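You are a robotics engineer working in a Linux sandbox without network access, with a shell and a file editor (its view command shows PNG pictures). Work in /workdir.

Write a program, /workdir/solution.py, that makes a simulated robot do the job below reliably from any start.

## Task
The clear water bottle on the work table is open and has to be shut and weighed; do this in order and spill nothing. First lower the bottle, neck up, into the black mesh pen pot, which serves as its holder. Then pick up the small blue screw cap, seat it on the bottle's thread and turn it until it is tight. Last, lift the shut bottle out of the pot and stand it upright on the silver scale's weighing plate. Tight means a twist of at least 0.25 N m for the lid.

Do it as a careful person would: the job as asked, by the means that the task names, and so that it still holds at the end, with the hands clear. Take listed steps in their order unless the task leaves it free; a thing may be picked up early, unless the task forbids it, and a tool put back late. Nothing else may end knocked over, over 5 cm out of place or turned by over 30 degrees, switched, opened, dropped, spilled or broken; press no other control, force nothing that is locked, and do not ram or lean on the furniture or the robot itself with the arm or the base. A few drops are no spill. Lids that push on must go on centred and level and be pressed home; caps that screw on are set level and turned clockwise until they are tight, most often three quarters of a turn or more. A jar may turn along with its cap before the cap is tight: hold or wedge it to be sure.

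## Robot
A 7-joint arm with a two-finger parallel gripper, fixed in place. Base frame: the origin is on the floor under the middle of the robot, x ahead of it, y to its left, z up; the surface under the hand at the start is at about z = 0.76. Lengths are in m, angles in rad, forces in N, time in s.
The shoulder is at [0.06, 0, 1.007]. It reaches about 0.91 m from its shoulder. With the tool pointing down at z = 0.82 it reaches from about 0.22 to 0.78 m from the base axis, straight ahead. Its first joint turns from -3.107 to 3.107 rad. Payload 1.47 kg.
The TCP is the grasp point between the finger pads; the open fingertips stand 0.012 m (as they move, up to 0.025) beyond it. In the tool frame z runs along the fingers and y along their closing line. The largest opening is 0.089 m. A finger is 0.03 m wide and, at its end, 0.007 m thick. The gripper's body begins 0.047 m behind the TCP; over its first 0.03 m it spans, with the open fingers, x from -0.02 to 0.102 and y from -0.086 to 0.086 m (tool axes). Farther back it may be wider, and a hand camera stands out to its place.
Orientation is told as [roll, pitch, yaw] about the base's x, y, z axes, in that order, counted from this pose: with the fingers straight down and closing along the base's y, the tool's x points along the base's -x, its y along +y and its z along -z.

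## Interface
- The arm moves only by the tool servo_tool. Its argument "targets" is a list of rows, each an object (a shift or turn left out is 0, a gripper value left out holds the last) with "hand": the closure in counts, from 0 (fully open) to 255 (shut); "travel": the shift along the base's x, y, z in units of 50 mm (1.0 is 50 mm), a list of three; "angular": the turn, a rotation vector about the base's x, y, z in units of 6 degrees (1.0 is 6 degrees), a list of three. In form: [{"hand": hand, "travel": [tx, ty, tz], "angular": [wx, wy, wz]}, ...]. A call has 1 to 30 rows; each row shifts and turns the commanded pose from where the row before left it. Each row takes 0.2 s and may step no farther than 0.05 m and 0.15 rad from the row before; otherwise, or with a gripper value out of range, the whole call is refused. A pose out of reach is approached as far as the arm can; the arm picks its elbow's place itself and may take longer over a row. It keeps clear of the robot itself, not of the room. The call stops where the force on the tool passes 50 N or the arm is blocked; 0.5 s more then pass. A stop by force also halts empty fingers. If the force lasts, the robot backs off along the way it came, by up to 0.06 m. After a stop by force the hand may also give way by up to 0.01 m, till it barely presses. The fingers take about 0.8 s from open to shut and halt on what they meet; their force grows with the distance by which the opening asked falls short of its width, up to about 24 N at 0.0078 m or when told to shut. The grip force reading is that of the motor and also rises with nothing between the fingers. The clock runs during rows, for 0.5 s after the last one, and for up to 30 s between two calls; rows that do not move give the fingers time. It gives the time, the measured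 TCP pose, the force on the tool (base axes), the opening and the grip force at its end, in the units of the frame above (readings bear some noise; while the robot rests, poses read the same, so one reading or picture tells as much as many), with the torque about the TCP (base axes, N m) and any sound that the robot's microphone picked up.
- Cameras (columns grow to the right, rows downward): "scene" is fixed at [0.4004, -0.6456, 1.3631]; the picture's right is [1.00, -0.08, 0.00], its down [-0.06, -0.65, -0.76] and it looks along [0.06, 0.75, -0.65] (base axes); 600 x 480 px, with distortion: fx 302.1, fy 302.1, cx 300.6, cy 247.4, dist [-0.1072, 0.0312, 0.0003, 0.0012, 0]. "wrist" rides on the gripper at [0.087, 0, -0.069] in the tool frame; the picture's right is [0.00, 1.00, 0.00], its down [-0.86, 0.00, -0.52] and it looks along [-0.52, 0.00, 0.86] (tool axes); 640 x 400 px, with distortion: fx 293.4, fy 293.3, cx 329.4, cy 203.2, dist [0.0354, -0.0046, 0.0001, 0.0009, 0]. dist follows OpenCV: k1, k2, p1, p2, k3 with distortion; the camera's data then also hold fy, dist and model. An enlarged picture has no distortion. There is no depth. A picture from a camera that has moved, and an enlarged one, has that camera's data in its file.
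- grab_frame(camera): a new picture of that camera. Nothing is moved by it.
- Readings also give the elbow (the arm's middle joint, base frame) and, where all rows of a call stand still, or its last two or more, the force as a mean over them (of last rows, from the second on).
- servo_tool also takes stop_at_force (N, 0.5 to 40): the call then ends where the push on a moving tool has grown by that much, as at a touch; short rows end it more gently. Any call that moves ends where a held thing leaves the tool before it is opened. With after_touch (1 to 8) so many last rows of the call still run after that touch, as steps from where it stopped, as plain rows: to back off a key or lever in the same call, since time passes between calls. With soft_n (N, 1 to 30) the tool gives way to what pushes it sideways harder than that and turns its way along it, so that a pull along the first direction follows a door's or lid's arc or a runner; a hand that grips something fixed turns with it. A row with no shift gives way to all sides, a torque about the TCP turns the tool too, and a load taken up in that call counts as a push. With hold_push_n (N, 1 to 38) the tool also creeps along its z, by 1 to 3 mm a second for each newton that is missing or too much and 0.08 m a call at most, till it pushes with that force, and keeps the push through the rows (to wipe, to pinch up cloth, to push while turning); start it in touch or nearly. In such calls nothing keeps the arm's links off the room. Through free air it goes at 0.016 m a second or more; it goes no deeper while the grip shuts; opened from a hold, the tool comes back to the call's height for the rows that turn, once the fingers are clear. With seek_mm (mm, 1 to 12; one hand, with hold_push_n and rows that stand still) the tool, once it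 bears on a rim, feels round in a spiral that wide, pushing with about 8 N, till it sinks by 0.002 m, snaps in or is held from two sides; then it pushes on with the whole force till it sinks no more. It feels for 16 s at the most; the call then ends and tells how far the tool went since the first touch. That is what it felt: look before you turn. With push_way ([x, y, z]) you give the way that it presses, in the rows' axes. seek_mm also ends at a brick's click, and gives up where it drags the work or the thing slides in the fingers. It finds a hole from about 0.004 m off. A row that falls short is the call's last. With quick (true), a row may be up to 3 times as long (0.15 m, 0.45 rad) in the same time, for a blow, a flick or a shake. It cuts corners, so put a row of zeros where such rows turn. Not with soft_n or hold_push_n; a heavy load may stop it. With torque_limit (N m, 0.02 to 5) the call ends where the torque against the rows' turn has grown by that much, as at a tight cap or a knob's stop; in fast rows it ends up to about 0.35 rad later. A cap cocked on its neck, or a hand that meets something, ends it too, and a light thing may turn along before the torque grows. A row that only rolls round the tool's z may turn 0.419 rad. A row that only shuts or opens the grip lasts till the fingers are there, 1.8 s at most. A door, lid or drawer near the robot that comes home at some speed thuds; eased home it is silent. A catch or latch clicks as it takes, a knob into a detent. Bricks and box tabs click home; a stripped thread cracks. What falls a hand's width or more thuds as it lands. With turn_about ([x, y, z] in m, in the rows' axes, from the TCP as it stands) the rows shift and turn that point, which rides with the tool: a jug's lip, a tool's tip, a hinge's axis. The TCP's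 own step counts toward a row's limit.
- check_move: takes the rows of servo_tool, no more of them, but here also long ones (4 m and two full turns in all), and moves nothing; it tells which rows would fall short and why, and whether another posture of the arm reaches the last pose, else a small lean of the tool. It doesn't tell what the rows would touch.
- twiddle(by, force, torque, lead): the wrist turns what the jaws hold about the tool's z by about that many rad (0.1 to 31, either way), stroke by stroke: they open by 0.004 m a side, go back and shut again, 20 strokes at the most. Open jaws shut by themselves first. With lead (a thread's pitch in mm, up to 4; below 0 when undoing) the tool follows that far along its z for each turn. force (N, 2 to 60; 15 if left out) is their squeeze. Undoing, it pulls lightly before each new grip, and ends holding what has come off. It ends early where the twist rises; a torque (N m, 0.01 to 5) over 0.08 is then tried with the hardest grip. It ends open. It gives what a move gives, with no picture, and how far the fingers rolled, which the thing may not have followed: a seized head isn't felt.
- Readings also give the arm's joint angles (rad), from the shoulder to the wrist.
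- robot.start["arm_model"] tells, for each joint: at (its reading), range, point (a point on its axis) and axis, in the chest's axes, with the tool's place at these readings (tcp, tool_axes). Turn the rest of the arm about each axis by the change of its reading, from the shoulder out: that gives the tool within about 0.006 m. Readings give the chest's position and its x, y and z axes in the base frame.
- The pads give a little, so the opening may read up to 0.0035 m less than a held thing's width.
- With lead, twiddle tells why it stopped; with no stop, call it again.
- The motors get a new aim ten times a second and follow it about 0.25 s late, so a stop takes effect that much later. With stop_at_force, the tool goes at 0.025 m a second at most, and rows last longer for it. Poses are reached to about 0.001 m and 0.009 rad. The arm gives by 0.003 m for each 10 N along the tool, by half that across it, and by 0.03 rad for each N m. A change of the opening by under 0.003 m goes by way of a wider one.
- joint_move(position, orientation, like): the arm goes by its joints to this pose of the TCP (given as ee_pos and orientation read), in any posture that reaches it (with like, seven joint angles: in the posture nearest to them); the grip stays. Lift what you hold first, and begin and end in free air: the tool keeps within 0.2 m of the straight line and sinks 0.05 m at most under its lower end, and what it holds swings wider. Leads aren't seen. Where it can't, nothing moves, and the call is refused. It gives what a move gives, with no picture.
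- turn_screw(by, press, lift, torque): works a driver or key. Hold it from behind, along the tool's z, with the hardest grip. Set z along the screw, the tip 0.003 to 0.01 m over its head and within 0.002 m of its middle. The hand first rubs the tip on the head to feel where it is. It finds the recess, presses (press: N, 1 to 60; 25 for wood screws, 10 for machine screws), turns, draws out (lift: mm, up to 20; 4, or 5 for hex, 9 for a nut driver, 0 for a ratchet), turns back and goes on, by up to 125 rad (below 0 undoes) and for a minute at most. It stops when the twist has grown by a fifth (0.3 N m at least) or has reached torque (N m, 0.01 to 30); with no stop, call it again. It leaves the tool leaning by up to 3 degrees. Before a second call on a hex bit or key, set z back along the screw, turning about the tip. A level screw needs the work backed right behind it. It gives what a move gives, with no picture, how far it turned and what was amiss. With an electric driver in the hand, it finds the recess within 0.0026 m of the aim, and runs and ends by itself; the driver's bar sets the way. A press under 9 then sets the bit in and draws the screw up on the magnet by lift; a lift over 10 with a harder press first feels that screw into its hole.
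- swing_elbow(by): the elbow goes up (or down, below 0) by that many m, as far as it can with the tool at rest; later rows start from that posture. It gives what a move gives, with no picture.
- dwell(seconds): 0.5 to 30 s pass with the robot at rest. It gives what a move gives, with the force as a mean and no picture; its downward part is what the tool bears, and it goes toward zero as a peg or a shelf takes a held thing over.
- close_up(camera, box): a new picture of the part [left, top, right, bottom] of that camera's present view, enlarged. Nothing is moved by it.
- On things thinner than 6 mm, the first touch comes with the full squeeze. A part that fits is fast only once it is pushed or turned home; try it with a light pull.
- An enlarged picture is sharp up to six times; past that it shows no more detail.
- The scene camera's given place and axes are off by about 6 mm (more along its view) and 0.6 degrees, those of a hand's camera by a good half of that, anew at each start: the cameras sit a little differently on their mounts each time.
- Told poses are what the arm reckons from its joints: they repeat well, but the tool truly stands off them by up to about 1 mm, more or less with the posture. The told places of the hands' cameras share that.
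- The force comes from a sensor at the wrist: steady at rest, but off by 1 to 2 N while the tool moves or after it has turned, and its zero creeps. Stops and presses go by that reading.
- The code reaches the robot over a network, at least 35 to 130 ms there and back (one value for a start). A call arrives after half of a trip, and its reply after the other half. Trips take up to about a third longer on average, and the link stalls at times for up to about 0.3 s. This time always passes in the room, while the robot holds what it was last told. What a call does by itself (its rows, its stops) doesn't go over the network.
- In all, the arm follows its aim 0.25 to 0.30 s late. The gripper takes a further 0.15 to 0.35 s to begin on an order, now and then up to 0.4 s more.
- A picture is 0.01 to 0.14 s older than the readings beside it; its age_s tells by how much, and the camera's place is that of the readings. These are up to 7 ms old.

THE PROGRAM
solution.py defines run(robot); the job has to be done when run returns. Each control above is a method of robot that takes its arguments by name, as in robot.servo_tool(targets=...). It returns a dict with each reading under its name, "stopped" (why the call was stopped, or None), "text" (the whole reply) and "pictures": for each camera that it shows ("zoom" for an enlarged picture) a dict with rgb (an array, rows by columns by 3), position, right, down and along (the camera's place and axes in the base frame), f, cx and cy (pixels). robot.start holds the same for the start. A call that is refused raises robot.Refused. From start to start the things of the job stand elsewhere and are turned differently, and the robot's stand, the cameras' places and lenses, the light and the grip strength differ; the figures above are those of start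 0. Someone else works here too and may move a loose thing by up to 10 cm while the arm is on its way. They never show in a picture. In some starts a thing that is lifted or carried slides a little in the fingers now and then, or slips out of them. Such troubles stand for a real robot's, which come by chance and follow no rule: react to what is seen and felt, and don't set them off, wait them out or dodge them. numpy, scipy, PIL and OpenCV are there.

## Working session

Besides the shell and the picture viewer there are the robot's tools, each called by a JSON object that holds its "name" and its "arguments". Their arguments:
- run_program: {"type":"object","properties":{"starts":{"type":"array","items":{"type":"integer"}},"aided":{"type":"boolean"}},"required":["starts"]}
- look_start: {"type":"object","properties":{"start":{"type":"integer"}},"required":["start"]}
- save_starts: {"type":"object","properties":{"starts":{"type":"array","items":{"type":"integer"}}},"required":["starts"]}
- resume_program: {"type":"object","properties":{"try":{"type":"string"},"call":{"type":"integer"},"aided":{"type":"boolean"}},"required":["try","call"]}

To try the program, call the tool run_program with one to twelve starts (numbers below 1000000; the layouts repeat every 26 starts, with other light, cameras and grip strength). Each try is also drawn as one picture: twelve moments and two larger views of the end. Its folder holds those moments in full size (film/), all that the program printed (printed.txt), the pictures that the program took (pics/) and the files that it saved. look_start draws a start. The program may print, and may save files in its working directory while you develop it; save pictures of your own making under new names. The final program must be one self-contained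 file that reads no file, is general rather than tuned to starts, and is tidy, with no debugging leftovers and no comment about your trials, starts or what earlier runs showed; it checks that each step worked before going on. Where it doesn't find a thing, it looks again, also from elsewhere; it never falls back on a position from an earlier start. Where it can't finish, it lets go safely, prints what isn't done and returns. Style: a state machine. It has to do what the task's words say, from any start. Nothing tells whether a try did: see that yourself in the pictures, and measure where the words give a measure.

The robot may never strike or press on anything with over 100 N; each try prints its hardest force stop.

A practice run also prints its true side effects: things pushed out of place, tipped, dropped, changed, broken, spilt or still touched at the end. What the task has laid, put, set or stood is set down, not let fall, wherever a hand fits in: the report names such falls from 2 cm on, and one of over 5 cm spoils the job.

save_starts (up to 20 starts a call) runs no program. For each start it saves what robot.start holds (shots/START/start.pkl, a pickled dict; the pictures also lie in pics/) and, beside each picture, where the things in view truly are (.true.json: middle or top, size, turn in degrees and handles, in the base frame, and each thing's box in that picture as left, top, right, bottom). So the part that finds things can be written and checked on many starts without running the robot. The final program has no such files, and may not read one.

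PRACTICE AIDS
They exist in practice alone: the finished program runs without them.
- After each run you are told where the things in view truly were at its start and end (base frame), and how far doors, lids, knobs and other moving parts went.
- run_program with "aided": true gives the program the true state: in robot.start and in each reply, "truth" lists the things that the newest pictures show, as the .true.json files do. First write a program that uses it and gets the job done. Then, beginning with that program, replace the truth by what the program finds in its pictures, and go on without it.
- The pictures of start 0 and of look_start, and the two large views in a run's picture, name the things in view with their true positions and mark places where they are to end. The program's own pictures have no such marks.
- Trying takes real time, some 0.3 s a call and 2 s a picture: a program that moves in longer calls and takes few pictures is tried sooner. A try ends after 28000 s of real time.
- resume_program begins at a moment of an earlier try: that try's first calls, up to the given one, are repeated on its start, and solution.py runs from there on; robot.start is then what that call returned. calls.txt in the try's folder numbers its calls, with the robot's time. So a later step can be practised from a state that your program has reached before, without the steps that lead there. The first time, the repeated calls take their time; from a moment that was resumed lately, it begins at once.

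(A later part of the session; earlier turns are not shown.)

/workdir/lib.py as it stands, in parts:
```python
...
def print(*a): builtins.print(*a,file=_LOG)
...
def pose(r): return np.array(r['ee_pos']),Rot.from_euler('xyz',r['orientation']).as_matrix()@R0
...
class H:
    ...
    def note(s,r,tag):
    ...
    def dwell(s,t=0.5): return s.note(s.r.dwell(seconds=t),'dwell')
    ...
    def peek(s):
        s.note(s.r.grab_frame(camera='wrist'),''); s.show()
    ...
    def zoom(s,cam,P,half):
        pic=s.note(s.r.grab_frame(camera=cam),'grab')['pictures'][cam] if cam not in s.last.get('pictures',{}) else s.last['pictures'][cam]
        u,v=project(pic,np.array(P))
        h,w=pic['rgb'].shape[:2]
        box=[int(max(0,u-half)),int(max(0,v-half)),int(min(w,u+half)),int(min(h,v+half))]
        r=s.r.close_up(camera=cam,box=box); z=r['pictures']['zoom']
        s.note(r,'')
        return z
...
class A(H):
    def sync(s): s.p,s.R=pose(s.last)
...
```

View /workdir/v/m1.png

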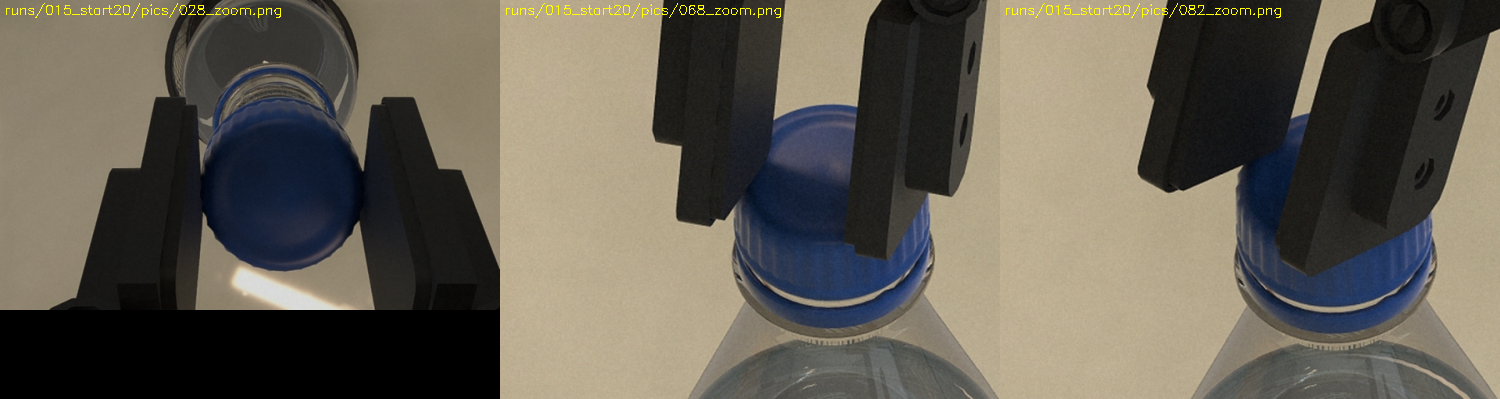

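```bash
cd /workdir && cat lib.py && cat e9.py && ls && ls runs
```

```text
import numpy as np, pickle, cv2, json
from scipy.spatial.transform import Rotation as Rot
np.set_printoptions(precision=4,suppress=True,linewidth=160)
_LOG=open('log.txt','w',buffering=1)
import builtins
def print(*a): builtins.print(*a,file=_LOG)
R0=np.diag([-1.,1,-1])
def frame(a,t):
    x=np.array([np.cos(t)*np.cos(a),np.cos(t)*np.sin(a),np.sin(t)]); z=np.array([np.sin(t)*np.cos(a),np.sin(t)*np.sin(a),-np.cos(t)])
    return np.column_stack([x,np.cross(z,x),z])
def pose(r): return np.array(r['ee_pos']),Rot.from_euler('xyz',r['orientation']).as_matrix()@R0
def rpy(R): return Rot.from_matrix(R@R0).as_euler('xyz').tolist()
class H:
    verbose=False
    def __init__(s,robot): s.r=robot; s.last=robot.start; s.n=0; s.truth={}; s.note(robot.start,'start')
    def note(s,r,tag):
        for t in (r.get('truth') or []):
            s.truth[t['name']]=t
        if 'clock' not in r: return r
        s.last=r
        print(f"[{tag}] t={r['clock']:.1f} p={np.array(r['ee_pos'])} o={np.array(r['orientation'])} F={np.array(r['contact_force'])} T={np.array(r['torque'])} w={r['opening']} g={r['gripper_force']} "+(f"q={np.round(r['joint angles'],2)} " if s.verbose else '')+('STOP' if r['stopped'] else ''))
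        extra=[l for l in r['text'].split('\n') if not l.startswith(('clock','ee_pos','orientation','contact_force','torque','opening','gripper_force','joint angles','elbow','chest','joints allow'))]
        extra=[e[:110] for e in extra if not e.startswith('mean force') or tag=='dwell']
        if extra: print('     ',' | '.join(extra))
        return r
    def rows(s,d,w,n,hand=None,ease=True):
        u=np.linspace(0,1,n+1)
        if ease: u=0.5*u+0.5*(3*u*u-2*u**3)
        out=[]
        for k in np.diff(u):
            row={'travel':(np.array(d)*k/0.05).tolist(),'angular':(np.degrees(np.array(w)*k)/6).tolist()}
            if hand is not None: row['hand']=hand
            out.append(row)
        return out
    def go(s,p=None,R=None,v=0.15,om=0.5,tag='go',hand=None,**kw):
        p0,Ra=pose(s.last)
        d=np.zeros(3) if p is None else np.array(p)-p0
        w=np.zeros(3) if R is None else Rot.from_matrix(R@Ra.T).as_rotvec()
        n=int(max(1,np.ceil(np.linalg.norm(d)/v/.2),np.ceil(np.linalg.norm(w)/om/.2)))
        rows=s.rows(d,w,n,hand)
        for i in range(0,n,30):
            r=s.note(s.r.servo_tool(targets=rows[i:i+30],**kw),tag)
            if r['stopped']: break
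        return r
    def by(s,d,**kw): return s.go(pose(s.last)[0]+np.array(d),**kw)
    def hand(s,c,n=1): return s.note(s.r.servo_tool(targets=[{'hand':c}]*n),f'hand{c}')
    def dwell(s,t=0.5): return s.note(s.r.dwell(seconds=t),'dwell')
    def jm(s,p,R,like=None):
        kw={} if like is None else {'like':list(like)}
        return s.note(s.r.joint_move(position=list(map(float,p)),orientation=rpy(R),**kw),'jm')
    def peek(s):
        s.note(s.r.grab_frame(camera='wrist'),''); s.show()
    def show(s,*names):
        print('   TRUE',' ; '.join(f"{n[-6:]} {t['centre']} y{t['yaw']} t{t['tilt']}" for n in names or ('water bottle','pen pot','lid') for t in [s.truth.get(n)] if t))
    def zoom(s,cam,P,half):
        pic=s.note(s.r.grab_frame(camera=cam),'grab')['pictures'][cam] if cam not in s.last.get('pictures',{}) else s.last['pictures'][cam]
        u,v=project(pic,np.array(P))
        h,w=pic['rgb'].shape[:2]
        box=[int(max(0,u-half)),int(max(0,v-half)),int(min(w,u+half)),int(min(h,v+half))]
        r=s.r.close_up(camera=cam,box=box); z=r['pictures']['zoom']
        s.note(r,'')
        return z
def project(pic,P):
    d=np.asarray(P)-pic['position']; z=d@pic['along']; x=d@pic['right']/z; y=d@pic['down']/z
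    k=pic.get('dist')
    if k is not None:
        r2=x*x+y*y; g=1+k[0]*r2+k[1]*r2*r2+k[4]*r2**3
        x,y=x*g+2*k[2]*x*y+k[3]*(r2+2*x*x),y*g+k[2]*(r2+2*y*y)+2*k[3]*x*y
    return np.stack([pic['f']*x+pic['cx'],pic.get('fy',pic['f'])*y+pic['cy']],-1)
def press(h,pref,Rref,Ft,n=8):
    for k in range(n):
        p,R=pose(h.last); F=np.array(h.last['contact_force'])
        dF=np.clip(Ft-F[2],-15,12)
        d=(pref-p)*[1,1,0]+np.array([0,0,-dF*0.00075])
        w=Rot.from_matrix(Rref@R.T).as_rotvec()*[1,1,0]
        if abs(dF)<1.5 and np.linalg.norm(d[:2])<0.0006 and np.linalg.norm(w)<0.006: break
        h.note(h.r.servo_tool(targets=h.rows(d,w,3)),'press')
Z=np.array([0,0,1.])
def turn(v): return Rot.from_rotvec(v).as_matrix()
class A(H):
    def sync(s): s.p,s.R=pose(s.last)
    def jm(s,p,R,like=None):
        r=H.jm(s,p,R,like); s.p,s.R=np.array(p,float),R; return r
    def path(s,poses,tag='mv',hand=None,**kw):
        for i in range(0,len(poses),30):
            rows=[]; p0=s.p
            for p,R in poses[i:i+30]:
                row={'travel':((p-s.p)/.05).tolist(),'angular':(np.degrees(Rot.from_matrix(R@s.R.T).as_rotvec())/6).tolist()}
                if hand is not None: row['hand']=hand
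                rows.append(row); s.p,s.R=p,R
            r=s.note(s.r.servo_tool(targets=rows,**kw),tag)
            if r['stopped']:
                if 'line' in r['stopped']:
                    u=(s.p-p0)/np.linalg.norm(s.p-p0); s.p=p0+u*((pose(r)[0]-p0)@u)
                else: s.sync()
                break
        return r
    def seg(s,p0,Ra,p,R,v=0.15,om=0.5,pivot=np.zeros(3),nmin=2):
        w=Rot.from_matrix(R@Ra.T).as_rotvec(); a=p0+Ra@pivot; b=p+R@pivot
        n=int(max(nmin,np.ceil(np.linalg.norm(p-p0)/v/.2),np.ceil(np.linalg.norm(w)/om/.2)))
        u=np.linspace(0,1,n+1)[1:]; u=0.4*u+0.6*(3*u*u-2*u**3)
        return [(a+(b-a)*k-turn(w*k)@Ra@pivot,turn(w*k)@Ra) for k in u]
    def mv(s,p=None,R=None,v=0.15,om=0.5,pivot=np.zeros(3),**kw):
        return s.path(s.seg(s.p,s.R,s.p if p is None else np.array(p,float),s.R if R is None else R,v,om,pivot),**kw)
    def err(s,tag=''):
        p,R=pose(s.last); print('ERR',tag,np.round((p-s.p)*1000,1),np.round(Rot.from_matrix(R@s.R.T).as_rotvec()*1000))
S=np.array([.06,0,1.007])
def az(P): return np.arctan2(P[1],P[0]-.06)
def stretch(p,R):
    z=R[:,2]; d=p-0.247*z-S; rad=np.array([*(p-S)[:2],0]); rad/=np.linalg.norm(rad)
    perp=d-(d@z)*z
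    s=np.sign(perp@np.cross(np.cross(z,rad),z)) 
    return np.hypot(d@z,s*np.linalg.norm(perp)-0.076)
def arc(h,p,R,v=0.15,om=0.6,**kw):
    a0,a1=az(h.p),az(p); r0,r1=np.hypot(*(h.p-S)[:2]),np.hypot(*(p-S)[:2])
    L0=turn(-Z*a0)@h.R; L1=turn(-Z*a1)@R; w=Rot.from_matrix(L1@L0.T).as_rotvec()
    dist=np.linalg.norm([r1-r0,(a1-a0)*max(r0,r1),p[2]-h.p[2]]); ang=np.linalg.norm(w)+abs(a1-a0)
    n=int(max(2,np.ceil(dist/v/.2),np.ceil(ang/om/.2*1.2)))
    u=np.linspace(0,1,n+1)[1:]; u=0.4*u+0.6*(3*u*u-2*u**3); out=[]
    for k in u:
        a=a0+(a1-a0)*k; r=r0+(r1-r0)*k
        out.append((np.array([.06+r*np.cos(a),r*np.sin(a),h.p[2]+(p[2]-h.p[2])*k]),turn(Z*a)@turn(w*k)@L0))
    return h.path(out,**kw)
def press2(h,pivot,ref,Rref,Ft,n=7):
    for k in range(n):
        p,R=pose(h.last); F=np.array(h.last['contact_force'])
        dF=np.clip(Ft-F[2],-15,12)
        d=(ref-(p+R@pivot))*[1,1,0]
        w=Rot.from_matrix(Rref@R.T).as_rotvec()
        if abs(dF)<1.5 and np.linalg.norm(d)<0.0008 and np.linalg.norm(w)<0.008: break
        Rn=turn(w)@h.R
        h.mv(h.p+h.R@pivot+d-Z*dF*0.00075-Rn@pivot,Rn,v=0.02,pivot=pivot,tag='press')
def run(robot):
    h=A(robot); h.sync(); h.verbose=True
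    T=lambda n: np.array(h.truth[n].get('centre',h.truth[n].get('top')))*[1,1,0]
    B,P,K=T('water bottle'),T('pen pot'),T('kitchen scale pan')
    def lean(pts,phi=0):
        for t in np.radians(np.arange(0,70,2)):
            if all(stretch(X-frame(az(X)+phi,t)@[0,0,.025],frame(az(X)+phi,t))<0.632 for X in pts): return t
    t=max(np.radians(10),lean([B+Z*1.07,P+Z*1.07])); print('tilt',np.degrees(t))
    a=az((B+K)/2); h.jm([.06+.42*np.cos(a),.42*np.sin(a),1.25],frame(a,.5),like=[a,0,0,1.5,0,1.2,0]); h.peek()
    C=T('lid')
    def at(X,a,t,E): R=frame(a,t); return X-R@E,R
    E=np.array([-.012*np.sin(t),0,.025])
    arc(h,*at(B+Z*1.02,az(B),t,E),hand=100); h.mv(h.p-Z*0.071,v=0.08); h.hand(255)
    h.mv(h.p+Z*0.115,v=0.06); h.peek()
    arc(h,*at(P+Z*1.064,az(P),t,E),v=0.1); h.peek()
    h.mv(h.p-Z*0.12,v=0.05,stop_at_force=5); h.peek()
    if (h.p+h.R@E)[2]>0.96: return
    h.hand(100); h.mv(h.p+Z*0.08); h.peek()
    N=T('water bottle'); phi=np.radians(35)
    t=lean([N+Z*1.0],phi); print('cap tilt',np.degrees(t))
    x0=-0.015*np.sin(t); E=np.array([x0,0,.0247]); ze=0.002+(x0+0.015)*np.sin(t)
    arc(h,*at(C+Z*1.03,az(C),t,E)); h.mv(*at(C+Z*(0.76+ze),az(C),t,E),v=0.12); h.hand(255)
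    cap=h.R.T@(C+Z*0.76-h.p)
    h.mv(h.p+Z*0.25,v=0.12); h.peek()
    a=az(N)+phi
    arc(h,*at(N+Z*1.0,a,t,cap)); h.peek(); h.zoom('wrist',N+Z*.99,70)
    X=np.array([np.cos(a),np.sin(a),0]); th=np.radians(14)
    for x,z,tt in ((-.004,.007,th),(-.004,.0005,th),(.002,.0005,th),(.002,-.003,0),(0,-.0035,0)):
        h.mv(*at(N+X*x+Z*(0.977+z),a,t+tt,cap),v=0.01,om=0.2,pivot=cap,tag='hook')
    h.mv(h.p-Z*0.008,v=0.02,stop_at_force=3); h.peek(); zc=(h.p+h.R@cap)[2]; print('seat',zc)
    if zc>0.974: return
    for k in range(8):
        h.mv(*at(N+Z*(zc-0.007),az(N)+phi,t,cap),v=0.02)
        h.mv(*at(N+Z*(zc-0.0076),az(N)-phi,t,cap),om=0.35,pivot=cap,torque_limit=0.085,tag='turn'); h.peek()
        if h.last['stopped']: break
        zc-=0.0006
        h.mv(*at(N+Z*zc,az(N)-phi,t,cap),v=0.02); h.hand(130)
        h.mv(*at(N+Z*zc,az(N)+phi,t,cap),om=0.55,pivot=cap); h.hand(255)
    h.hand(130); h.mv(h.p+Z*0.025); h.peek(); N=T('lid')
    tip=np.array([-0.014 if t>0.02 else 0,0,0.0254]); a=az(N)+0.2
    h.mv(*at(N+Z*0.99,a,t,tip),hand=200); h.hand(200)
    h.mv(h.p-Z*0.02,v=0.02,stop_at_force=3); print('tip z',(h.p+h.R@tip)); h.zoom('scene',N+Z*.98,25)
    press2(h,tip,N,frame(a,t),44); h.peek()
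    Rz=turn(-Z*0.4); c=N+Z*0.98
    h.path([(c+turn(-Z*k)@(h.p-c),turn(-Z*k)@h.R) for k in np.arange(1,14)*0.03],torque_limit=0.45,tag='tighten'); h.peek(); h.zoom('scene',N+Z*.98,25)
e1.py
e2.py
e3.py
e4.py
e5.py
e6.py
e7.py
e8.py
e9.py
kin.py
lib.py
mont.py
pics
runs
shots
solution.py
start0
summ.py
v
003_start0
004_start0
005_start0
006_start0
007_start0
008_start0
009_start0
010_start0
011_start0
012_start0
013_start0
014_start0
015_start13
015_start20
```

```bash
cd /workdir && cat summ.py && python summ.py | head -60 && cat kin.py && cat mont.py && cat runs/015_start20/log.txt | tail -50
```

```text
import pickle, json, numpy as np, glob
for s in range(40):
    d=pickle.load(open(f'shots/{s}/start.pkl','rb'))
    th={}
    for c in ('scene','wrist'):
        for t in json.load(open(f'shots/{s}/pics/000_{c}.true.json'))['things']:
            th.setdefault(t['name'],t).setdefault('cams',[]).append(c[0])
    print(s,'ee',d['ee_pos'],d['orientation'],'chest',d['chest position'],'cam',d['pictures']['scene']['position'], d['pictures']['scene']['f'], d['pictures']['wrist']['f'])
    for n,t in th.items():
        print('    ',n,t.get('centre',t.get('top')),t.get('size'),t.get('yaw'),t.get('foot_top_z'),''.join(t['cams']))
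0 ee [0.306, -0.3474, 1.202] [0.0, 0.0, 0.0] chest [0.0, -0.0, 1.0069] cam [ 0.4004 -0.6456  1.3631] 302.1 293.4
     water bottle [0.528, 0.033, 0.866] [0.064, 0.064, 0.213] -120.0 [0.76, 0.973] sw
     pen pot [0.628, -0.111, 0.809] [0.08, 0.08, 0.098] -57.0 [0.76, 0.858] sw
     kitchen scale pan [0.343, -0.38, 0.778] [0.146, 0.14] -90.0 None sw
     kitchen scale [0.325, -0.38, 0.769] [0.17, 0.22, 0.018] -90.0 [0.76, 0.778] sw
     kitchen scale tare button [0.239, -0.435, 0.779] None None None sw
1 ee [0.16, 0.4022, 1.1064] [0.0, 0.0, 0.0] chest [-0.0, -0.0, 1.0069] cam [0.8277 0.548  1.6467] 526.0 293.4
     water bottle [0.355, 0.449, 0.866] [0.064, 0.064, 0.213] 13.0 [0.76, 0.973] sw
     pen pot [0.61, 0.304, 0.809] [0.08, 0.08, 0.098] -59.0 [0.76, 0.858] sw
     kitchen scale pan [0.583, 0.046, 0.778] [0.146, 0.14] -45.0 None sw
     kraft box lid lip [0.349, 0.604, 0.824] None None None sw
     kraft box front wall [0.354, 0.609, 0.801] None None None sw
     kraft box lid [0.393, 0.648, 0.843] None None None sw
     lid [0.323, 0.182, 0.766] [0.032, 0.032, 0.013] -45.0 [0.76, 0.773] sw
     kraft box right lid flap [0.458, 0.583, 0.827] None None None sw
     kraft box left lid flap [0.327, 0.713, 0.827] None None None sw
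2 ee [0.1311, 0.3587, 1.1438] [0.001, -0.002, -0.002] chest [0.0, 0.0, 1.007] cam [0.7482 0.949  1.8221] 589.4 293.4
     water bottle [0.06, 0.589, 0.866] [0.064, 0.064, 0.213] -143.0 [0.76, 0.973] sw
     pen pot [0.283, 0.556, 0.809] [0.08, 0.08, 0.098] -124.0 [0.76, 0.858] sw
     kitchen scale pan [0.38, 0.378, 0.778] [0.146, 0.14] 0.0 None sw
     lid [0.1, 0.29, 0.766] [0.032, 0.032, 0.013] 0.0 [0.76, 0.773] sw
     kitchen scale [0.38, 0.36, 0.769] [0.17, 0.22, 0.018] 0.0 [0.76, 0.778] sw
3 ee [0.4707, -0.0509, 1.1067] [0.0, 0.0, 0.0] chest [0.0001, -0.0, 1.0069] cam [0.2944 0.7276 1.7431] 589.4 293.4
     water bottle [0.584, 0.061, 0.866] [0.064, 0.064, 0.213] -135.0 [0.76, 0.973] sw
     pen pot [0.607, -0.176, 0.809] [0.08, 0.08, 0.098] -100.0 [0.76, 0.858] sw
     kitchen scale pan [0.468, -0.38, 0.778] [0.146, 0.14] -90.0 None sw
     lid [0.38, -0.1, 0.766] [0.032, 0.032, 0.013] -90.0 [0.76, 0.773] sw
     kraft box right lip tab [0.713, 0.092, 0.821] None None None sw
     kraft box right lid flap [0.759, 0.087, 0.827] None None None sw
     kraft box lid lip [0.697, 0.18, 0.824] None None None sw
     kraft box right side wall [0.76, 0.094, 0.801] None None None sw
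     kraft box front wall [0.703, 0.18, 0.801] None None None sw
4 ee [0.4448, -0.1289, 1.1528] [0.002, -0.002, 0.0] chest [0.0002, 0.0001, 1.0069] cam [0.6207 0.3136 1.608 ] 518.0 293.4
     water bottle [0.6, -0.003, 0.866] [0.064, 0.064, 0.213] 159.0 [0.76, 0.973] sw
     pen pot [0.732, -0.139, 0.809] [0.08, 0.08, 0.098] 145.0 [0.76, 0.858] sw
     kitchen scale pan [0.468, -0.49, 0.778] [0.146, 0.14] -90.0 None sw
     lid [0.38, -0.21, 0.766] [0.032, 0.032, 0.013] -90.0 [0.76, 0.773] sw
     kraft box right lip tab [0.713, -0.018, 0.821] None None None sw
5 ee [-0.0912, 0.385, 1.1468] [0.0, 0.0, 0.0] chest [0.0001, 0.0001, 1.007] cam [-0.4585  0.7388  1.4345] 589.4 293.4
     water bottle [0.025, 0.626, 0.866] [0.064, 0.064, 0.213] 108.0 [0.76, 0.973] sw
     pen pot [0.094, 0.74, 0.809] [0.08, 0.08, 0.098] 76.0 [0.76, 0.858] sw
     kitchen scale pan [0.454, 0.518, 0.778] [0.146, 0.14] 0.0 None sw
6 ee [0.154, 0.4289, 1.1523] [0.0, 0.0, 0.002] chest [0.0, -0.0001, 1.0069] cam [-0.228   0.6615  1.6305] 552.6 293.4
     water bottle [0.171, 0.519, 0.866] [0.064, 0.064, 0.213] -112.0 [0.76, 0.973] sw
     pen pot [-0.001, 0.528, 0.809] [0.08, 0.08, 0.098] -147.0 [0.76, 0.858] sw
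     kitchen scale pan [0.38, 0.413, 0.778] [0.146, 0.14] 0.0 None sw
     lid [0.1, 0.325, 0.766] [0.032, 0.032, 0.013] 0.0 [0.76, 0.773] sw
     kitchen scale [0.38, 0.395, 0.769] [0.17, 0.22, 0.018] 0.0 [0.76, 0.778] sw
7 ee [0.0851, 0.4757, 1.1522] [0.0, 0.0, 0.0] chest [-0.0, 0.0001, 1.0069] cam [-0.3781  0.4993  1.4614] 589.4 293.4
     water bottle [0.078, 0.548, 0.866] [0.064, 0.064, 0.213] 118.0 [0.76, 0.973] sw
     pen pot [0.084, 0.667, 0.809] [0.08, 0.08, 0.098] 69.0 [0.76, 0.858] sw
     kitchen scale pan [0.43, 0.44, 0.778] [0.146, 0.14] 0.0 None sw
     lid [0.15, 0.352, 0.766] [0.032, 0.032, 0.013] 0.0 [0.76, 0.773] sw
     kraft box right lid flap [-0.038, 0.731, 0.827] None None None sw
     kraft box lid lip [-0.13, 0.669, 0.824] None None None sw
8 ee [0.4576, 0.07, 1.1661] [0.0, 0.0, 0.0] chest [-0.0001, 0.0, 1.007] cam [ 0.8578 -0.5635  1.5269] 466.7 293.4
     water bottle [0.564, 0.067, 0.866] [0.064, 0.064, 0.213] 104.0 [0.76, 0.973] sw
     pen pot [0.552, -0.117, 0.809] [0.08, 0.08, 0.098] -69.0 [0.76, 0.858] sw
     kitchen scale pan [0.389, -0.38, 0.778] [0.146, 0.14] -90.0 None sw
     kraft box lid lip [0.618, 0.18, 0.824] None None None sw
import numpy as np, pickle
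from scipy.spatial.transform import Rotation as Rot
from scipy.optimize import least_squares
def frame(a,t):
    x=np.array([np.cos(t)*np.cos(a),np.cos(t)*np.sin(a),np.sin(t)]); z=np.array([np.sin(t)*np.cos(a),np.sin(t)*np.sin(a),-np.cos(t)])
    return np.column_stack([x,np.cross(z,x),z])
class Arm:
    def __init__(s,st):
        m=st['arm_model']; s.at=np.array(m['at']); s.rng=np.array(m['range']); s.pt=np.array(m['point']); s.ax=np.array(m['axis']); s.ax/=np.linalg.norm(s.ax,axis=1)[:,None]
        s.tcp=np.array(m['tcp']); s.R=np.array(m['tool_axes']).T; s.c=np.array(st['chest position'])
    def fk(s,q,full=False):
        R=np.eye(3); t=np.zeros(3); pts=[]; axs=[]
        for i in range(7):
            pts.append(R@s.pt[i]+t+s.c); axs.append(R@s.ax[i])
            Ri=Rot.from_rotvec(s.ax[i]*(q[i]-s.at[i])).as_matrix()
            t=t+R@(s.pt[i]-Ri@s.pt[i]); R=R@Ri
        if full: return R@s.tcp+t+s.c,R@s.R,np.array(pts),np.array(axs)
        return R@s.tcp+t+s.c,R@s.R
if __name__=='__main__':
    np.set_printoptions(precision=4,suppress=True)
    st=pickle.load(open('shots/0/start.pkl','rb')); A=Arm(st)
    print(A.fk(np.zeros(7),True))
    for s in range(0,26): print(s,pickle.load(open(f'shots/{s}/start.pkl','rb'))['joint angles'])
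    L=np.hypot(.293,.0525)+np.hypot(.3425,.0775)
    for z in (0.775,0.9,0.96,0.975,1.0,1.08,1.12,1.2):
        out=[]
        for t in np.radians([0,10,20,30,45,60,90]):
            up=.247*np.cos(t)-.076*np.sin(t); back=.247*np.sin(t)+.076*np.cos(t)
            out.append(np.sqrt(L*L-(z+up-1.007)**2)+back)
        print(z,np.array(out))
import sys, cv2, numpy as np
def mont(files, out, cols=3, w=None, labels=None):
    ims=[cv2.imread(f) if isinstance(f,str) else f for f in files]
    if w: ims=[cv2.resize(i,(w,int(i.shape[0]*w/i.shape[1])),interpolation=cv2.INTER_AREA if w<i.shape[1] else cv2.INTER_CUBIC) for i in ims]
    H=max(i.shape[0] for i in ims); W=max(i.shape[1] for i in ims)
    rows=(len(ims)+cols-1)//cols
    M=np.zeros((rows*H,cols*W,3),np.uint8)
    for k,i in enumerate(ims):
        r,c=divmod(k,cols); M[r*H:r*H+i.shape[0],c*W:c*W+i.shape[1]]=i
        lab=labels[k] if labels else (files[k][-40:] if isinstance(files[k],str) else str(k))
        cv2.putText(M,str(lab),(c*W+4,r*H+14),0,0.45,(0,255,255),1)
    cv2.imwrite(out,M)
if __name__=='__main__':
    mont(sys.argv[4:],sys.argv[1],int(sys.argv[2]),int(sys.argv[3]) or None)
[hook] t=39.8 p=[0.2128 0.731  1.0126] o=[-0.004  0.693 -1.157] F=[ 0.  -0.2 -0.1] T=[ 0.03  0.01 -0.01] w=0.0315 g=27.9 q=[ 1.01  0.64  0.38  1.31  0.34  0.72 -0.93] 
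[hook] t=41.1 p=[0.2126 0.7311 1.0068] o=[-0.002  0.701 -1.154] F=[-0.1  0.2 -0.1] T=[-0.01 -0.01  0.  ] w=0.0315 g=27.8 q=[ 1.    0.64  0.39  1.33  0.35  0.7  -0.94] 
[hook] t=42.3 p=[0.2107 0.7367 1.0066] o=[-0.002  0.702 -1.155] F=[ 0.1 -0.6  0.4] T=[-0.02  0.   -0.01] w=0.0315 g=28.2 q=[ 1.01  0.66  0.38  1.3   0.34  0.7  -0.93] 
[hook] t=44.3 p=[0.2075 0.7432 1.0052] o=[ 0.     0.452 -1.152] F=[-0.1  0.   0.2] T=[-0.06  0.    0.01] w=0.0315 g=28.1 q=[ 1.19  0.84  0.24  0.86  0.11  1.1  -0.71] 
[hook] t=45.3 p=[0.2079 0.7417 1.0047] o=[ 0.     0.452 -1.154] F=[0.1 0.  0.1] T=[0.   0.01 0.01] w=0.0315 g=27.5 q=[ 1.18  0.83  0.24  0.88  0.12  1.09 -0.71] 
[mv] t=46.6 p=[0.2074 0.7411 1.0015] o=[-0.004  0.452 -1.154] F=[-0.4 -0.3  0.8] T=[-0.05  0.02  0.  ] w=0.0315 g=27.4 q=[ 1.18  0.82  0.24  0.9   0.12  1.08 -0.71] STOP
      stopped in row 3: the force on the tool changed by as much as was asked; the commanded pose now lies on the ro
   TRUE bottle [0.206, 0.745, 0.87] y65.0 t0 ; en pot [0.205, 0.744, 0.809] y152.0 t0 ; lid [0.206, 0.745, 0.977] y48.0 t0
seat 0.9707242198545745
[mv] t=47.6 p=[0.2079 0.7412 1.0014] o=[-0.005  0.457 -1.155] F=[-1.2 -1.2  7.2] T=[-0.22  0.18 -0.01] w=0.0315 g=27.6 q=[ 1.18  0.82  0.24  0.9   0.12  1.07 -0.72] 
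[turn] t=53.8 p=[0.2016 0.7443 1.0009] o=[-0.016  0.463 -2.377] F=[-0.5  0.1  5. ] T=[0.32 0.17 0.04] w=0.0315 g=28.1 q=[ 1.58  0.81 -0.24  0.93 -0.12  1.04  0.72] 
   TRUE bottle [0.206, 0.747, 0.871] y64.0 t1 ; en pot [0.205, 0.744, 0.809] y151.0 t0 ; lid [0.205, 0.748, 0.976] y-22.0 t1
[mv] t=55.6 p=[0.2031 0.7422 1.0012] o=[-0.01   0.454 -2.379] F=[-0.4  0.7 -0.9] T=[0.33 0.16 0.03] w=0.0315 g=28.2 q=[ 1.57  0.81 -0.24  0.92 -0.12  1.06  0.71] 
[hand130] t=57.5 p=[0.2027 0.7427 1.0013] o=[-0.002  0.45  -2.374] F=[ 0.  -0.1 -0.1] T=[ 0.03 -0.01  0.  ] w=0.0437 g=0.1 q=[ 1.57  0.83 -0.24  0.9  -0.12  1.08  0.71] 
[mv] t=60.5 p=[0.2079 0.741  1.0013] o=[ 0.     0.452 -1.157] F=[-0.2 -0.2  0.1] T=[ 0.03 -0.03 -0.02] w=0.0437 g=0.1 q=[ 1.16  0.82  0.27  0.91  0.09  1.07 -0.7 ] 
[hand255] t=61.9 p=[0.2082 0.7411 1.0013] o=[ 0.     0.452 -1.159] F=[ 0.3 -0.2  0.1] T=[0.06 0.02 0.01] w=0.0311 g=27.7 q=[ 1.16  0.83  0.27  0.9   0.09  1.08 -0.7 ] 
[mv] t=62.9 p=[0.2077 0.741  1.0013] o=[-0.005  0.456 -1.159] F=[ 0.1 -0.6  6.8] T=[-0.19  0.26  0.05] w=0.0311 g=28.3 q=[ 1.16  0.82  0.27  0.91  0.09  1.07 -0.7 ] 
[turn] t=68.2 p=[0.2046 0.7424 1.0006] o=[ 0.     0.461 -2.377] F=[ 1.3 -1.7  5.5] T=[-0.08 -0.1   0.03] w=0.0311 g=27.6 q=[ 1.58  0.82 -0.26  0.92 -0.11  1.06  0.71] 
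   TRUE bottle [0.206, 0.741, 0.871] y58.0 t1 ; en pot [0.205, 0.744, 0.809] y151.0 t0 ; lid [0.205, 0.742, 0.976] y-93.0 t1
[mv] t=70.0 p=[0.2025 0.7426 1.0008] o=[ 0.003  0.456 -2.375] F=[ 0.4 -0.7 -0.1] T=[-0.02 -0.19 -0.01] w=0.0315 g=28.2 q=[ 1.58  0.83 -0.26  0.9  -0.11  1.08  0.71] 
[hand130] t=72.0 p=[0.2023 0.7429 1.0012] o=[ 0.002  0.454 -2.375] F=[ 0.1 -0.3  0. ] T=[0.03 0.01 0.02] w=0.0437 g=0.0 q=[ 1.58  0.83 -0.25  0.89 -0.11  1.08  0.71] 
[mv] t=75.0 p=[0.2088 0.7416 1.002 ] o=[ 0.     0.452 -1.153] F=[-0.2 -0.2 -0.3] T=[-0.01  0.    0.  ] w=0.0437 g=0.2 q=[ 1.17  0.83  0.26  0.89  0.1   1.08 -0.7 ] 
[hand255] t=76.7 p=[0.2084 0.7415 1.0015] o=[ 0.     0.452 -1.153] F=[-0.2 -0.2  0.6] T=[ 0.02 -0.01  0.  ] w=0.0311 g=27.9 q=[ 1.17  0.83  0.26  0.89  0.1   1.08 -0.71] 
[mv] t=77.7 p=[0.2078 0.7415 1.0013] o=[ 0.002  0.456 -1.153] F=[-0.6 -1.4  7.4] T=[-0.12 -0.02  0.  ] w=0.0311 g=28.4 q=[ 1.17  0.82  0.26  0.9   0.1   1.07 -0.71] 
[turn] t=82.4 p=[0.2052 0.7413 1.0007] o=[-0.007  0.459 -1.979] F=[-0.4 -0.5  0.1] T=[-0.01 -0.14 -0.02] w=0.0311 g=27.5 q=[ 1.47  0.7  -0.11  1.12 -0.04  0.88  0.26] STOP
      stopped in row 13: the torque grew by the amount asked; the commanded pose is now the measured one
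   TRUE bottle [0.205, 0.745, 0.871] y50.0 t1 ; en pot [0.205, 0.744, 0.809] y151.0 t0 ; lid [0.206, 0.745, 0.975] y-141.0 t1
[hand130] t=83.6 p=[0.2049 0.7417 1.0006] o=[-0.007  0.459 -1.979] F=[0.2 0.  0. ] T=[0.02 0.02 0.02] w=0.043 g=0.1 q=[ 1.47  0.7  -0.11  1.11 -0.04  0.88  0.26] 
[mv] t=84.6 p=[0.2048 0.7417 1.0253] o=[-0.007  0.459 -1.979] F=[-0.2  0.5 -0.4] T=[-0.04 -0.03 -0.04] w=0.043 g=0.0 q=[ 1.46  0.71 -0.11  1.04 -0.04  0.95  0.25] 
   TRUE bottle [0.204, 0.745, 0.87] y50.0 t0 ; en pot [0.205, 0.744, 0.809] y151.0 t0 ; lid [0.204, 0.746, 0.975] y-141.0 t0
[mv] t=86.2 p=[0.2038 0.7477 1.0192] o=[ 0.002  0.457 -1.553] F=[0. 0. 0.] T=[0.01 0.   0.  ] w=0.0192 g=0.0 q=[ 1.31  0.74  0.08  1.    0.05  0.96 -0.25] 
[hand200] t=87.0 p=[0.2038 0.7477 1.0194] o=[ 0.002  0.457 -1.555] F=[0.1 0.2 0.2] T=[-0.03  0.    0.  ] w=0.0192 g=0.1 q=[ 1.31  0.74  0.08  1.    0.05  0.96 -0.25] 
[mv] t=88.6 p=[0.2036 0.748  1.0102] o=[ 0.002  0.457 -1.555] F=[0.1 0.1 0.4] T=[0.01 0.01 0.  ] w=0.0192 g=0.0 q=[ 1.31  0.74  0.08  1.03  0.05  0.93 -0.25] STOP
      stopped in row 5: the force on the tool changed by as much as was asked; the commanded pose now lies on the ro
tip z [0.204  0.746  0.9812]
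[press] t=89.9 p=[0.204  0.7479 1.0098] o=[-0.002  0.459 -1.566] F=[-0.3  0.2  8.2] T=[-0.01 -0.02  0.  ] w=0.0192 g=0.0 q=[ 1.31  0.74  0.08  1.03  0.05  0.92 -0.24] 
[press] t=91.1 p=[0.2039 0.7484 1.0094] o=[ 0.     0.471 -1.565] F=[-0.1 -1.  16. ] T=[-0.03  0.02  0.02] w=0.0196 g=0.5 q=[ 1.31  0.73  0.08  1.05  0.06  0.9  -0.24] 
[press] t=92.3 p=[0.204  0.7477 1.0091] o=[ 0.003  0.464 -1.557] F=[-0.3  0.2 22.8] T=[-0.01  0.02  0.  ] w=0.0199 g=1.4 q=[ 1.31  0.73  0.09  1.04  0.05  0.92 -0.25] 
[press] t=94.8 p=[0.205  0.7489 1.0101] o=[ 0.002  0.463 -1.559] F=[ 0.1 -0.9  2.5] T=[ 0.05 -0.02  0.  ] w=0.0227 g=1.0 q=[ 1.3   0.74  0.09  1.03  0.05  0.92 -0.25] STOP
      stops so far: 1 | stopped in row 3: the arm was blocked; the commanded pose is now the measured one
[press] t=96.0 p=[0.2038 0.7482 1.0097] o=[ 0.009  0.47  -1.557] F=[ 0.1 -0.2  8.8] T=[-0.01  0.03  0.01] w=0.0192 g=0.2 q=[ 1.31  0.73  0.09  1.06  0.04  0.9  -0.24] 
      stops so far: 1
[press] t=97.2 p=[0.204  0.7486 1.0094] o=[ 0.002  0.461 -1.561] F=[ 0.1 -0.4 16. ] T=[-0.01  0.01  0.02] w=0.0192 g=0.2 q=[ 1.31  0.74  0.09  1.03  0.04  0.92 -0.24] 
      stops so far: 1
[press] t=98.3 p=[0.2043 0.7484 1.0092] o=[ 0.     0.47  -1.562] F=[-0.1 -0.2 23.4] T=[-0.01  0.02  0.02] w=0.0196 g=1.1 q=[ 1.3   0.73  0.09  1.05  0.05  0.91 -0.24] 
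      stops so far: 1
   TRUE bottle [0.204, 0.746, 0.87] y50.0 t0 ; en pot [0.206, 0.744, 0.809] y151.0 t0 ; lid [0.204, 0.746, 0.975] y-141.0 t0
[tighten] t=101.6 p=[0.2048 0.7485 1.0092] o=[-0.01   0.468 -1.958] F=[ 0.9 -0.6 23.7] T=[-0.07 -0.07  0.04] w=0.0196 g=1.4 q=[ 1.45  0.73 -0.08  1.05 -0.04  0.9   0.23] 
      stops so far: 1
   TRUE bottle [0.204, 0.746, 0.87] y50.0 t0 ; en pot [0.205, 0.744, 0.809] y151.0 t0 ; lid [0.203, 0.746, 0.975] y-164.0 t0Traceback (most recent call last):
  File "/workdir/summ.py", line 10, in <module>
    print('    ',n,t.get('centre',t.get('top')),t.get('size'),t.get('yaw'),t.get('foot_top_z'),''.join(t['cams']))
    ~~~~~^^^^^^^^^^^^^^^^^^^^^^^^^^^^^^^^^^^^^^^^^^^^^^^^^^^^^^^^^^^^^^^^^^^^^^^^^^^^^^^^^^^^^^^^^^^^^^^^^^^^^^^^^
BrokenPipeError: [Errno 32] Broken pipe
```

```bash
cd /workdir && sed -n 48,60p runs/015_start20/calls.txt | cut -c1-200; cat > e10.py <<'EOF'
def run(robot):
    h=A(robot); h.sync(); h.verbose=True
    h.peek()
    p0,Ra=pose(h.last)
    for F in (15,28,38,38):
        h.note(robot.servo_tool(targets=[{}]*8,hold_push_n=F,push_way=[0,0,-1]),f'hp{F}')
        p,R=pose(h.last); print('   drift',(p-p0)*1000,Rot.from_matrix(R@Ra.T).as_rotvec()*1000)
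        h.peek()
    h.dwell(1)
    h.zoom('scene',p0-Z*.03,25)
EOF
cat lib.py e10.py > solution.py
```

```text
48 83.6 s servo_tool
49 84.6 s servo_tool
50 84.6 s grab_frame
51 86.2 s servo_tool
52 87.0 s servo_tool
53 88.6 s servo_tool
54 88.7 s grab_frame
55 88.7 s close_up
56 89.9 s servo_tool
57 91.1 s servo_tool
58 92.3 s servo_tool
59 94.8 s servo_tool
60 96.0 s servo_tool
```

{"name": "resume_program", "arguments": {"try": "015_start20", "call": 53, "aided": true}}

```text
start 20: the program ran to its end; ended at 101 s after 12 calls; force stops 0; side effects: water/cap is still touched; picture: runs/016_start20/film.png
truly, at the start (base frame, m): water bottle middle [0.047, 0.555, 0.866], turned 78.0 degrees; pen pot middle [0.205, 0.744, 0.809], turned 152.0 degrees; kitchen scale pan top [0.537, 0.518, 0.778], turned 0.0 degrees; lid middle [0.257, 0.43, 0.766], turned 0.0 degrees; kraft box right lip tab middle [0.064, 0.763, 0.821], turned to 90.0 degrees (shut 90.0, open 0.0); kraft box lid lip middle [-0.023, 0.747, 0.824], turned to 79.0 degrees (shut 90.0, open 0.0)
truly, at the end (base frame, m): water bottle middle [0.204, 0.751, 0.871], turned 51.0 degrees; pen pot middle [0.205, 0.746, 0.81], turned 151.0 degrees; kitchen scale pan top [0.537, 0.518, 0.778], turned 0.0 degrees; lid middle [0.204, 0.754, 0.976], turned -140.0 degrees; kraft box right lid flap middle [0.069, 0.809, 0.827], turned to 77.0 degrees (shut 90.0, open 0.0); kraft box right lip tab middle [0.064, 0.763, 0.821], turned to 90.0 degrees (shut 90.0, open 0.0); kraft box right side wall middle [0.063, 0.81, 0.801], turned to 90.0 degrees (shut 90.0, open 0.0); kraft box lid middle [-0.023, 0.809, 0.843], turned to 90.6 degrees (shut 90.0, open 0.0); kraft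 box lid lip middle [-0.023, 0.747, 0.824], turned to 79.0 degrees (shut 90.0, open 0.0); kraft box front wall middle [-0.023, 0.753, 0.801], turned to 90.5 degrees (shut 90.0, open 0.0); kraft box left lid flap middle [-0.115, 0.809, 0.827], turned to 77.0 degrees (shut 90.0, open 0.0)
truly, parts that move: kraft box right lip tab turns from 90 (shut) to 0 (open) degrees: 90 at the start, 90 to 90 on the way, 90 at the end; kraft box lid lip turns from 90 (shut) to 0 (open) degrees: 79 at the start, 79 to 79 on the way, 79 at the end; kraft box front wall turns from 90 (shut) to 0 (open) degrees: 90.5 at the start, 90.5 to 90.5 on the way, 90.5 at the end; kraft box lid turns from 90 (shut) to 0 (open) degrees: 90.6 at the start, 90.6 to 90.6 on the way, 90.6 at the end; kraft box right lid flap turns from 90 (shut) to 0 (open) degrees: 77 at the start, 77 to 77 on the way, 77 at the end; kraft box right front flap turns from 90 (shut) to 0 (open) degrees: 90 at the start, 90 to 90 on the way, 90 at the end; kraft box left lid flap turns from 90 (shut) to 0 (open) degrees: 77 at the start, 77 to 77 on the way, 77 at the end; kitchen scale tare button slides from 0 (shut) to 2 (open) mm: -0 at the start, -0 to -0 on the way, -0 at the end
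```

```bash
cd /workdir && cat runs/016_start20/log.txt | cut -c1-260; ls runs/016_start20/pics
```

```text
[start] t=88.6 p=[0.2037 0.7477 1.0103] o=[ 0.001  0.457 -1.555] F=[0.1 0.1 0.4] T=[0.01 0.01 0.  ] w=0.0192 g=0.1 STOP
      stopped in row 5: the force on the tool changed by as much as was asked; the commanded pose now lies on the ro
   TRUE bottle [0.204, 0.745, 0.87] y50.0 t0 ; en pot [0.205, 0.744, 0.809] y151.0 t0 ; lid [0.204, 0.745, 0.975] y-141.0 t0
[hp15] t=90.8 p=[0.2036 0.7485 1.0094] o=[ 0.002  0.475 -1.555] F=[ 0.  -1.1 15.1] T=[-0.02  0.02  0.01] w=0.0196 g=0.0 q=[ 1.31  0.72  0.09  1.06  0.06  0.9  -0.25] 
   drift [-0.1  0.8 -0.9] [18.0119 -0.609  -0.4493]
   TRUE bottle [0.204, 0.746, 0.87] y50.0 t0 ; en pot [0.205, 0.744, 0.809] y151.0 t0 ; lid [0.204, 0.746, 0.975] y-141.0 t0
[hp28] t=93.1 p=[0.2038 0.7501 1.0093] o=[ 0.005  0.492 -1.554] F=[-0.3 -2.3 27.5] T=[-0.1   0.07  0.01] w=0.0199 g=1.8 q=[ 1.3   0.72  0.09  1.08  0.06  0.86 -0.26] 
   drift [ 0.1  2.4 -1. ] [35.0533 -2.9874 -0.8278]
   TRUE bottle [0.204, 0.747, 0.87] y50.0 t1 ; en pot [0.206, 0.744, 0.809] y151.0 t0 ; lid [0.204, 0.749, 0.975] y-141.0 t1
[hp38] t=96.3 p=[0.2025 0.7522 1.0098] o=[ 0.013  0.51  -1.548] F=[-0.5 -0.4  2.2] T=[ 0.01 -0.06 -0.02] w=0.0185 g=0.1 q=[ 1.3   0.7   0.1   1.11  0.05  0.83 -0.26] STOP
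      stops so far: 1 | stopped in row 8: the arm was blocked; the commanded pose is now the measured one
   drift [-1.2  4.5 -0.5] [53.1945 -9.6011  1.4191]
   TRUE bottle [0.205, 0.748, 0.871] y50.0 t1 ; en pot [0.206, 0.745, 0.809] y151.0 t0 ; lid [0.205, 0.75, 0.975] y-141.0 t1
[hp38] t=99.0 p=[0.2034 0.7549 1.0107] o=[ 0.025  0.558 -1.541] F=[ 0.  -1.3  2.6] T=[-0.01  0.02  0.01] w=0.0185 g=0.1 q=[ 1.29  0.68  0.11  1.18  0.05  0.74 -0.26] STOP
      stops so far: 2 | stopped in row 8: the arm was blocked; the commanded pose is now the measured one
   drift [-0.3  7.2  0.4] [101.4467 -18.6763   2.3188]
   TRUE bottle [0.205, 0.751, 0.871] y51.0 t2 ; en pot [0.206, 0.746, 0.809] y151.0 t1 ; lid [0.205, 0.754, 0.976] y-140.0 t2
[dwell] t=100.7 p=[0.2039 0.7548 1.0109] o=[ 0.025  0.56  -1.541] F=[ 0.4 -1.2  3. ] T=[-0.02  0.07  0.03] w=0.0185 g=0.1 q=[ 1.29  0.68  0.11  1.18  0.05  0.74 -0.27] 
      mean force: [0.37, -1.34, 3.01] | stops so far: 2
068_wrist.json
068_wrist.png
070_wrist.json
070_wrist.png
072_wrist.json
072_wrist.png
075_wrist.json
075_wrist.png
077_wrist.json
077_wrist.png
079_scene.json
079_scene.png
080_zoom.json
080_zoom.png
```

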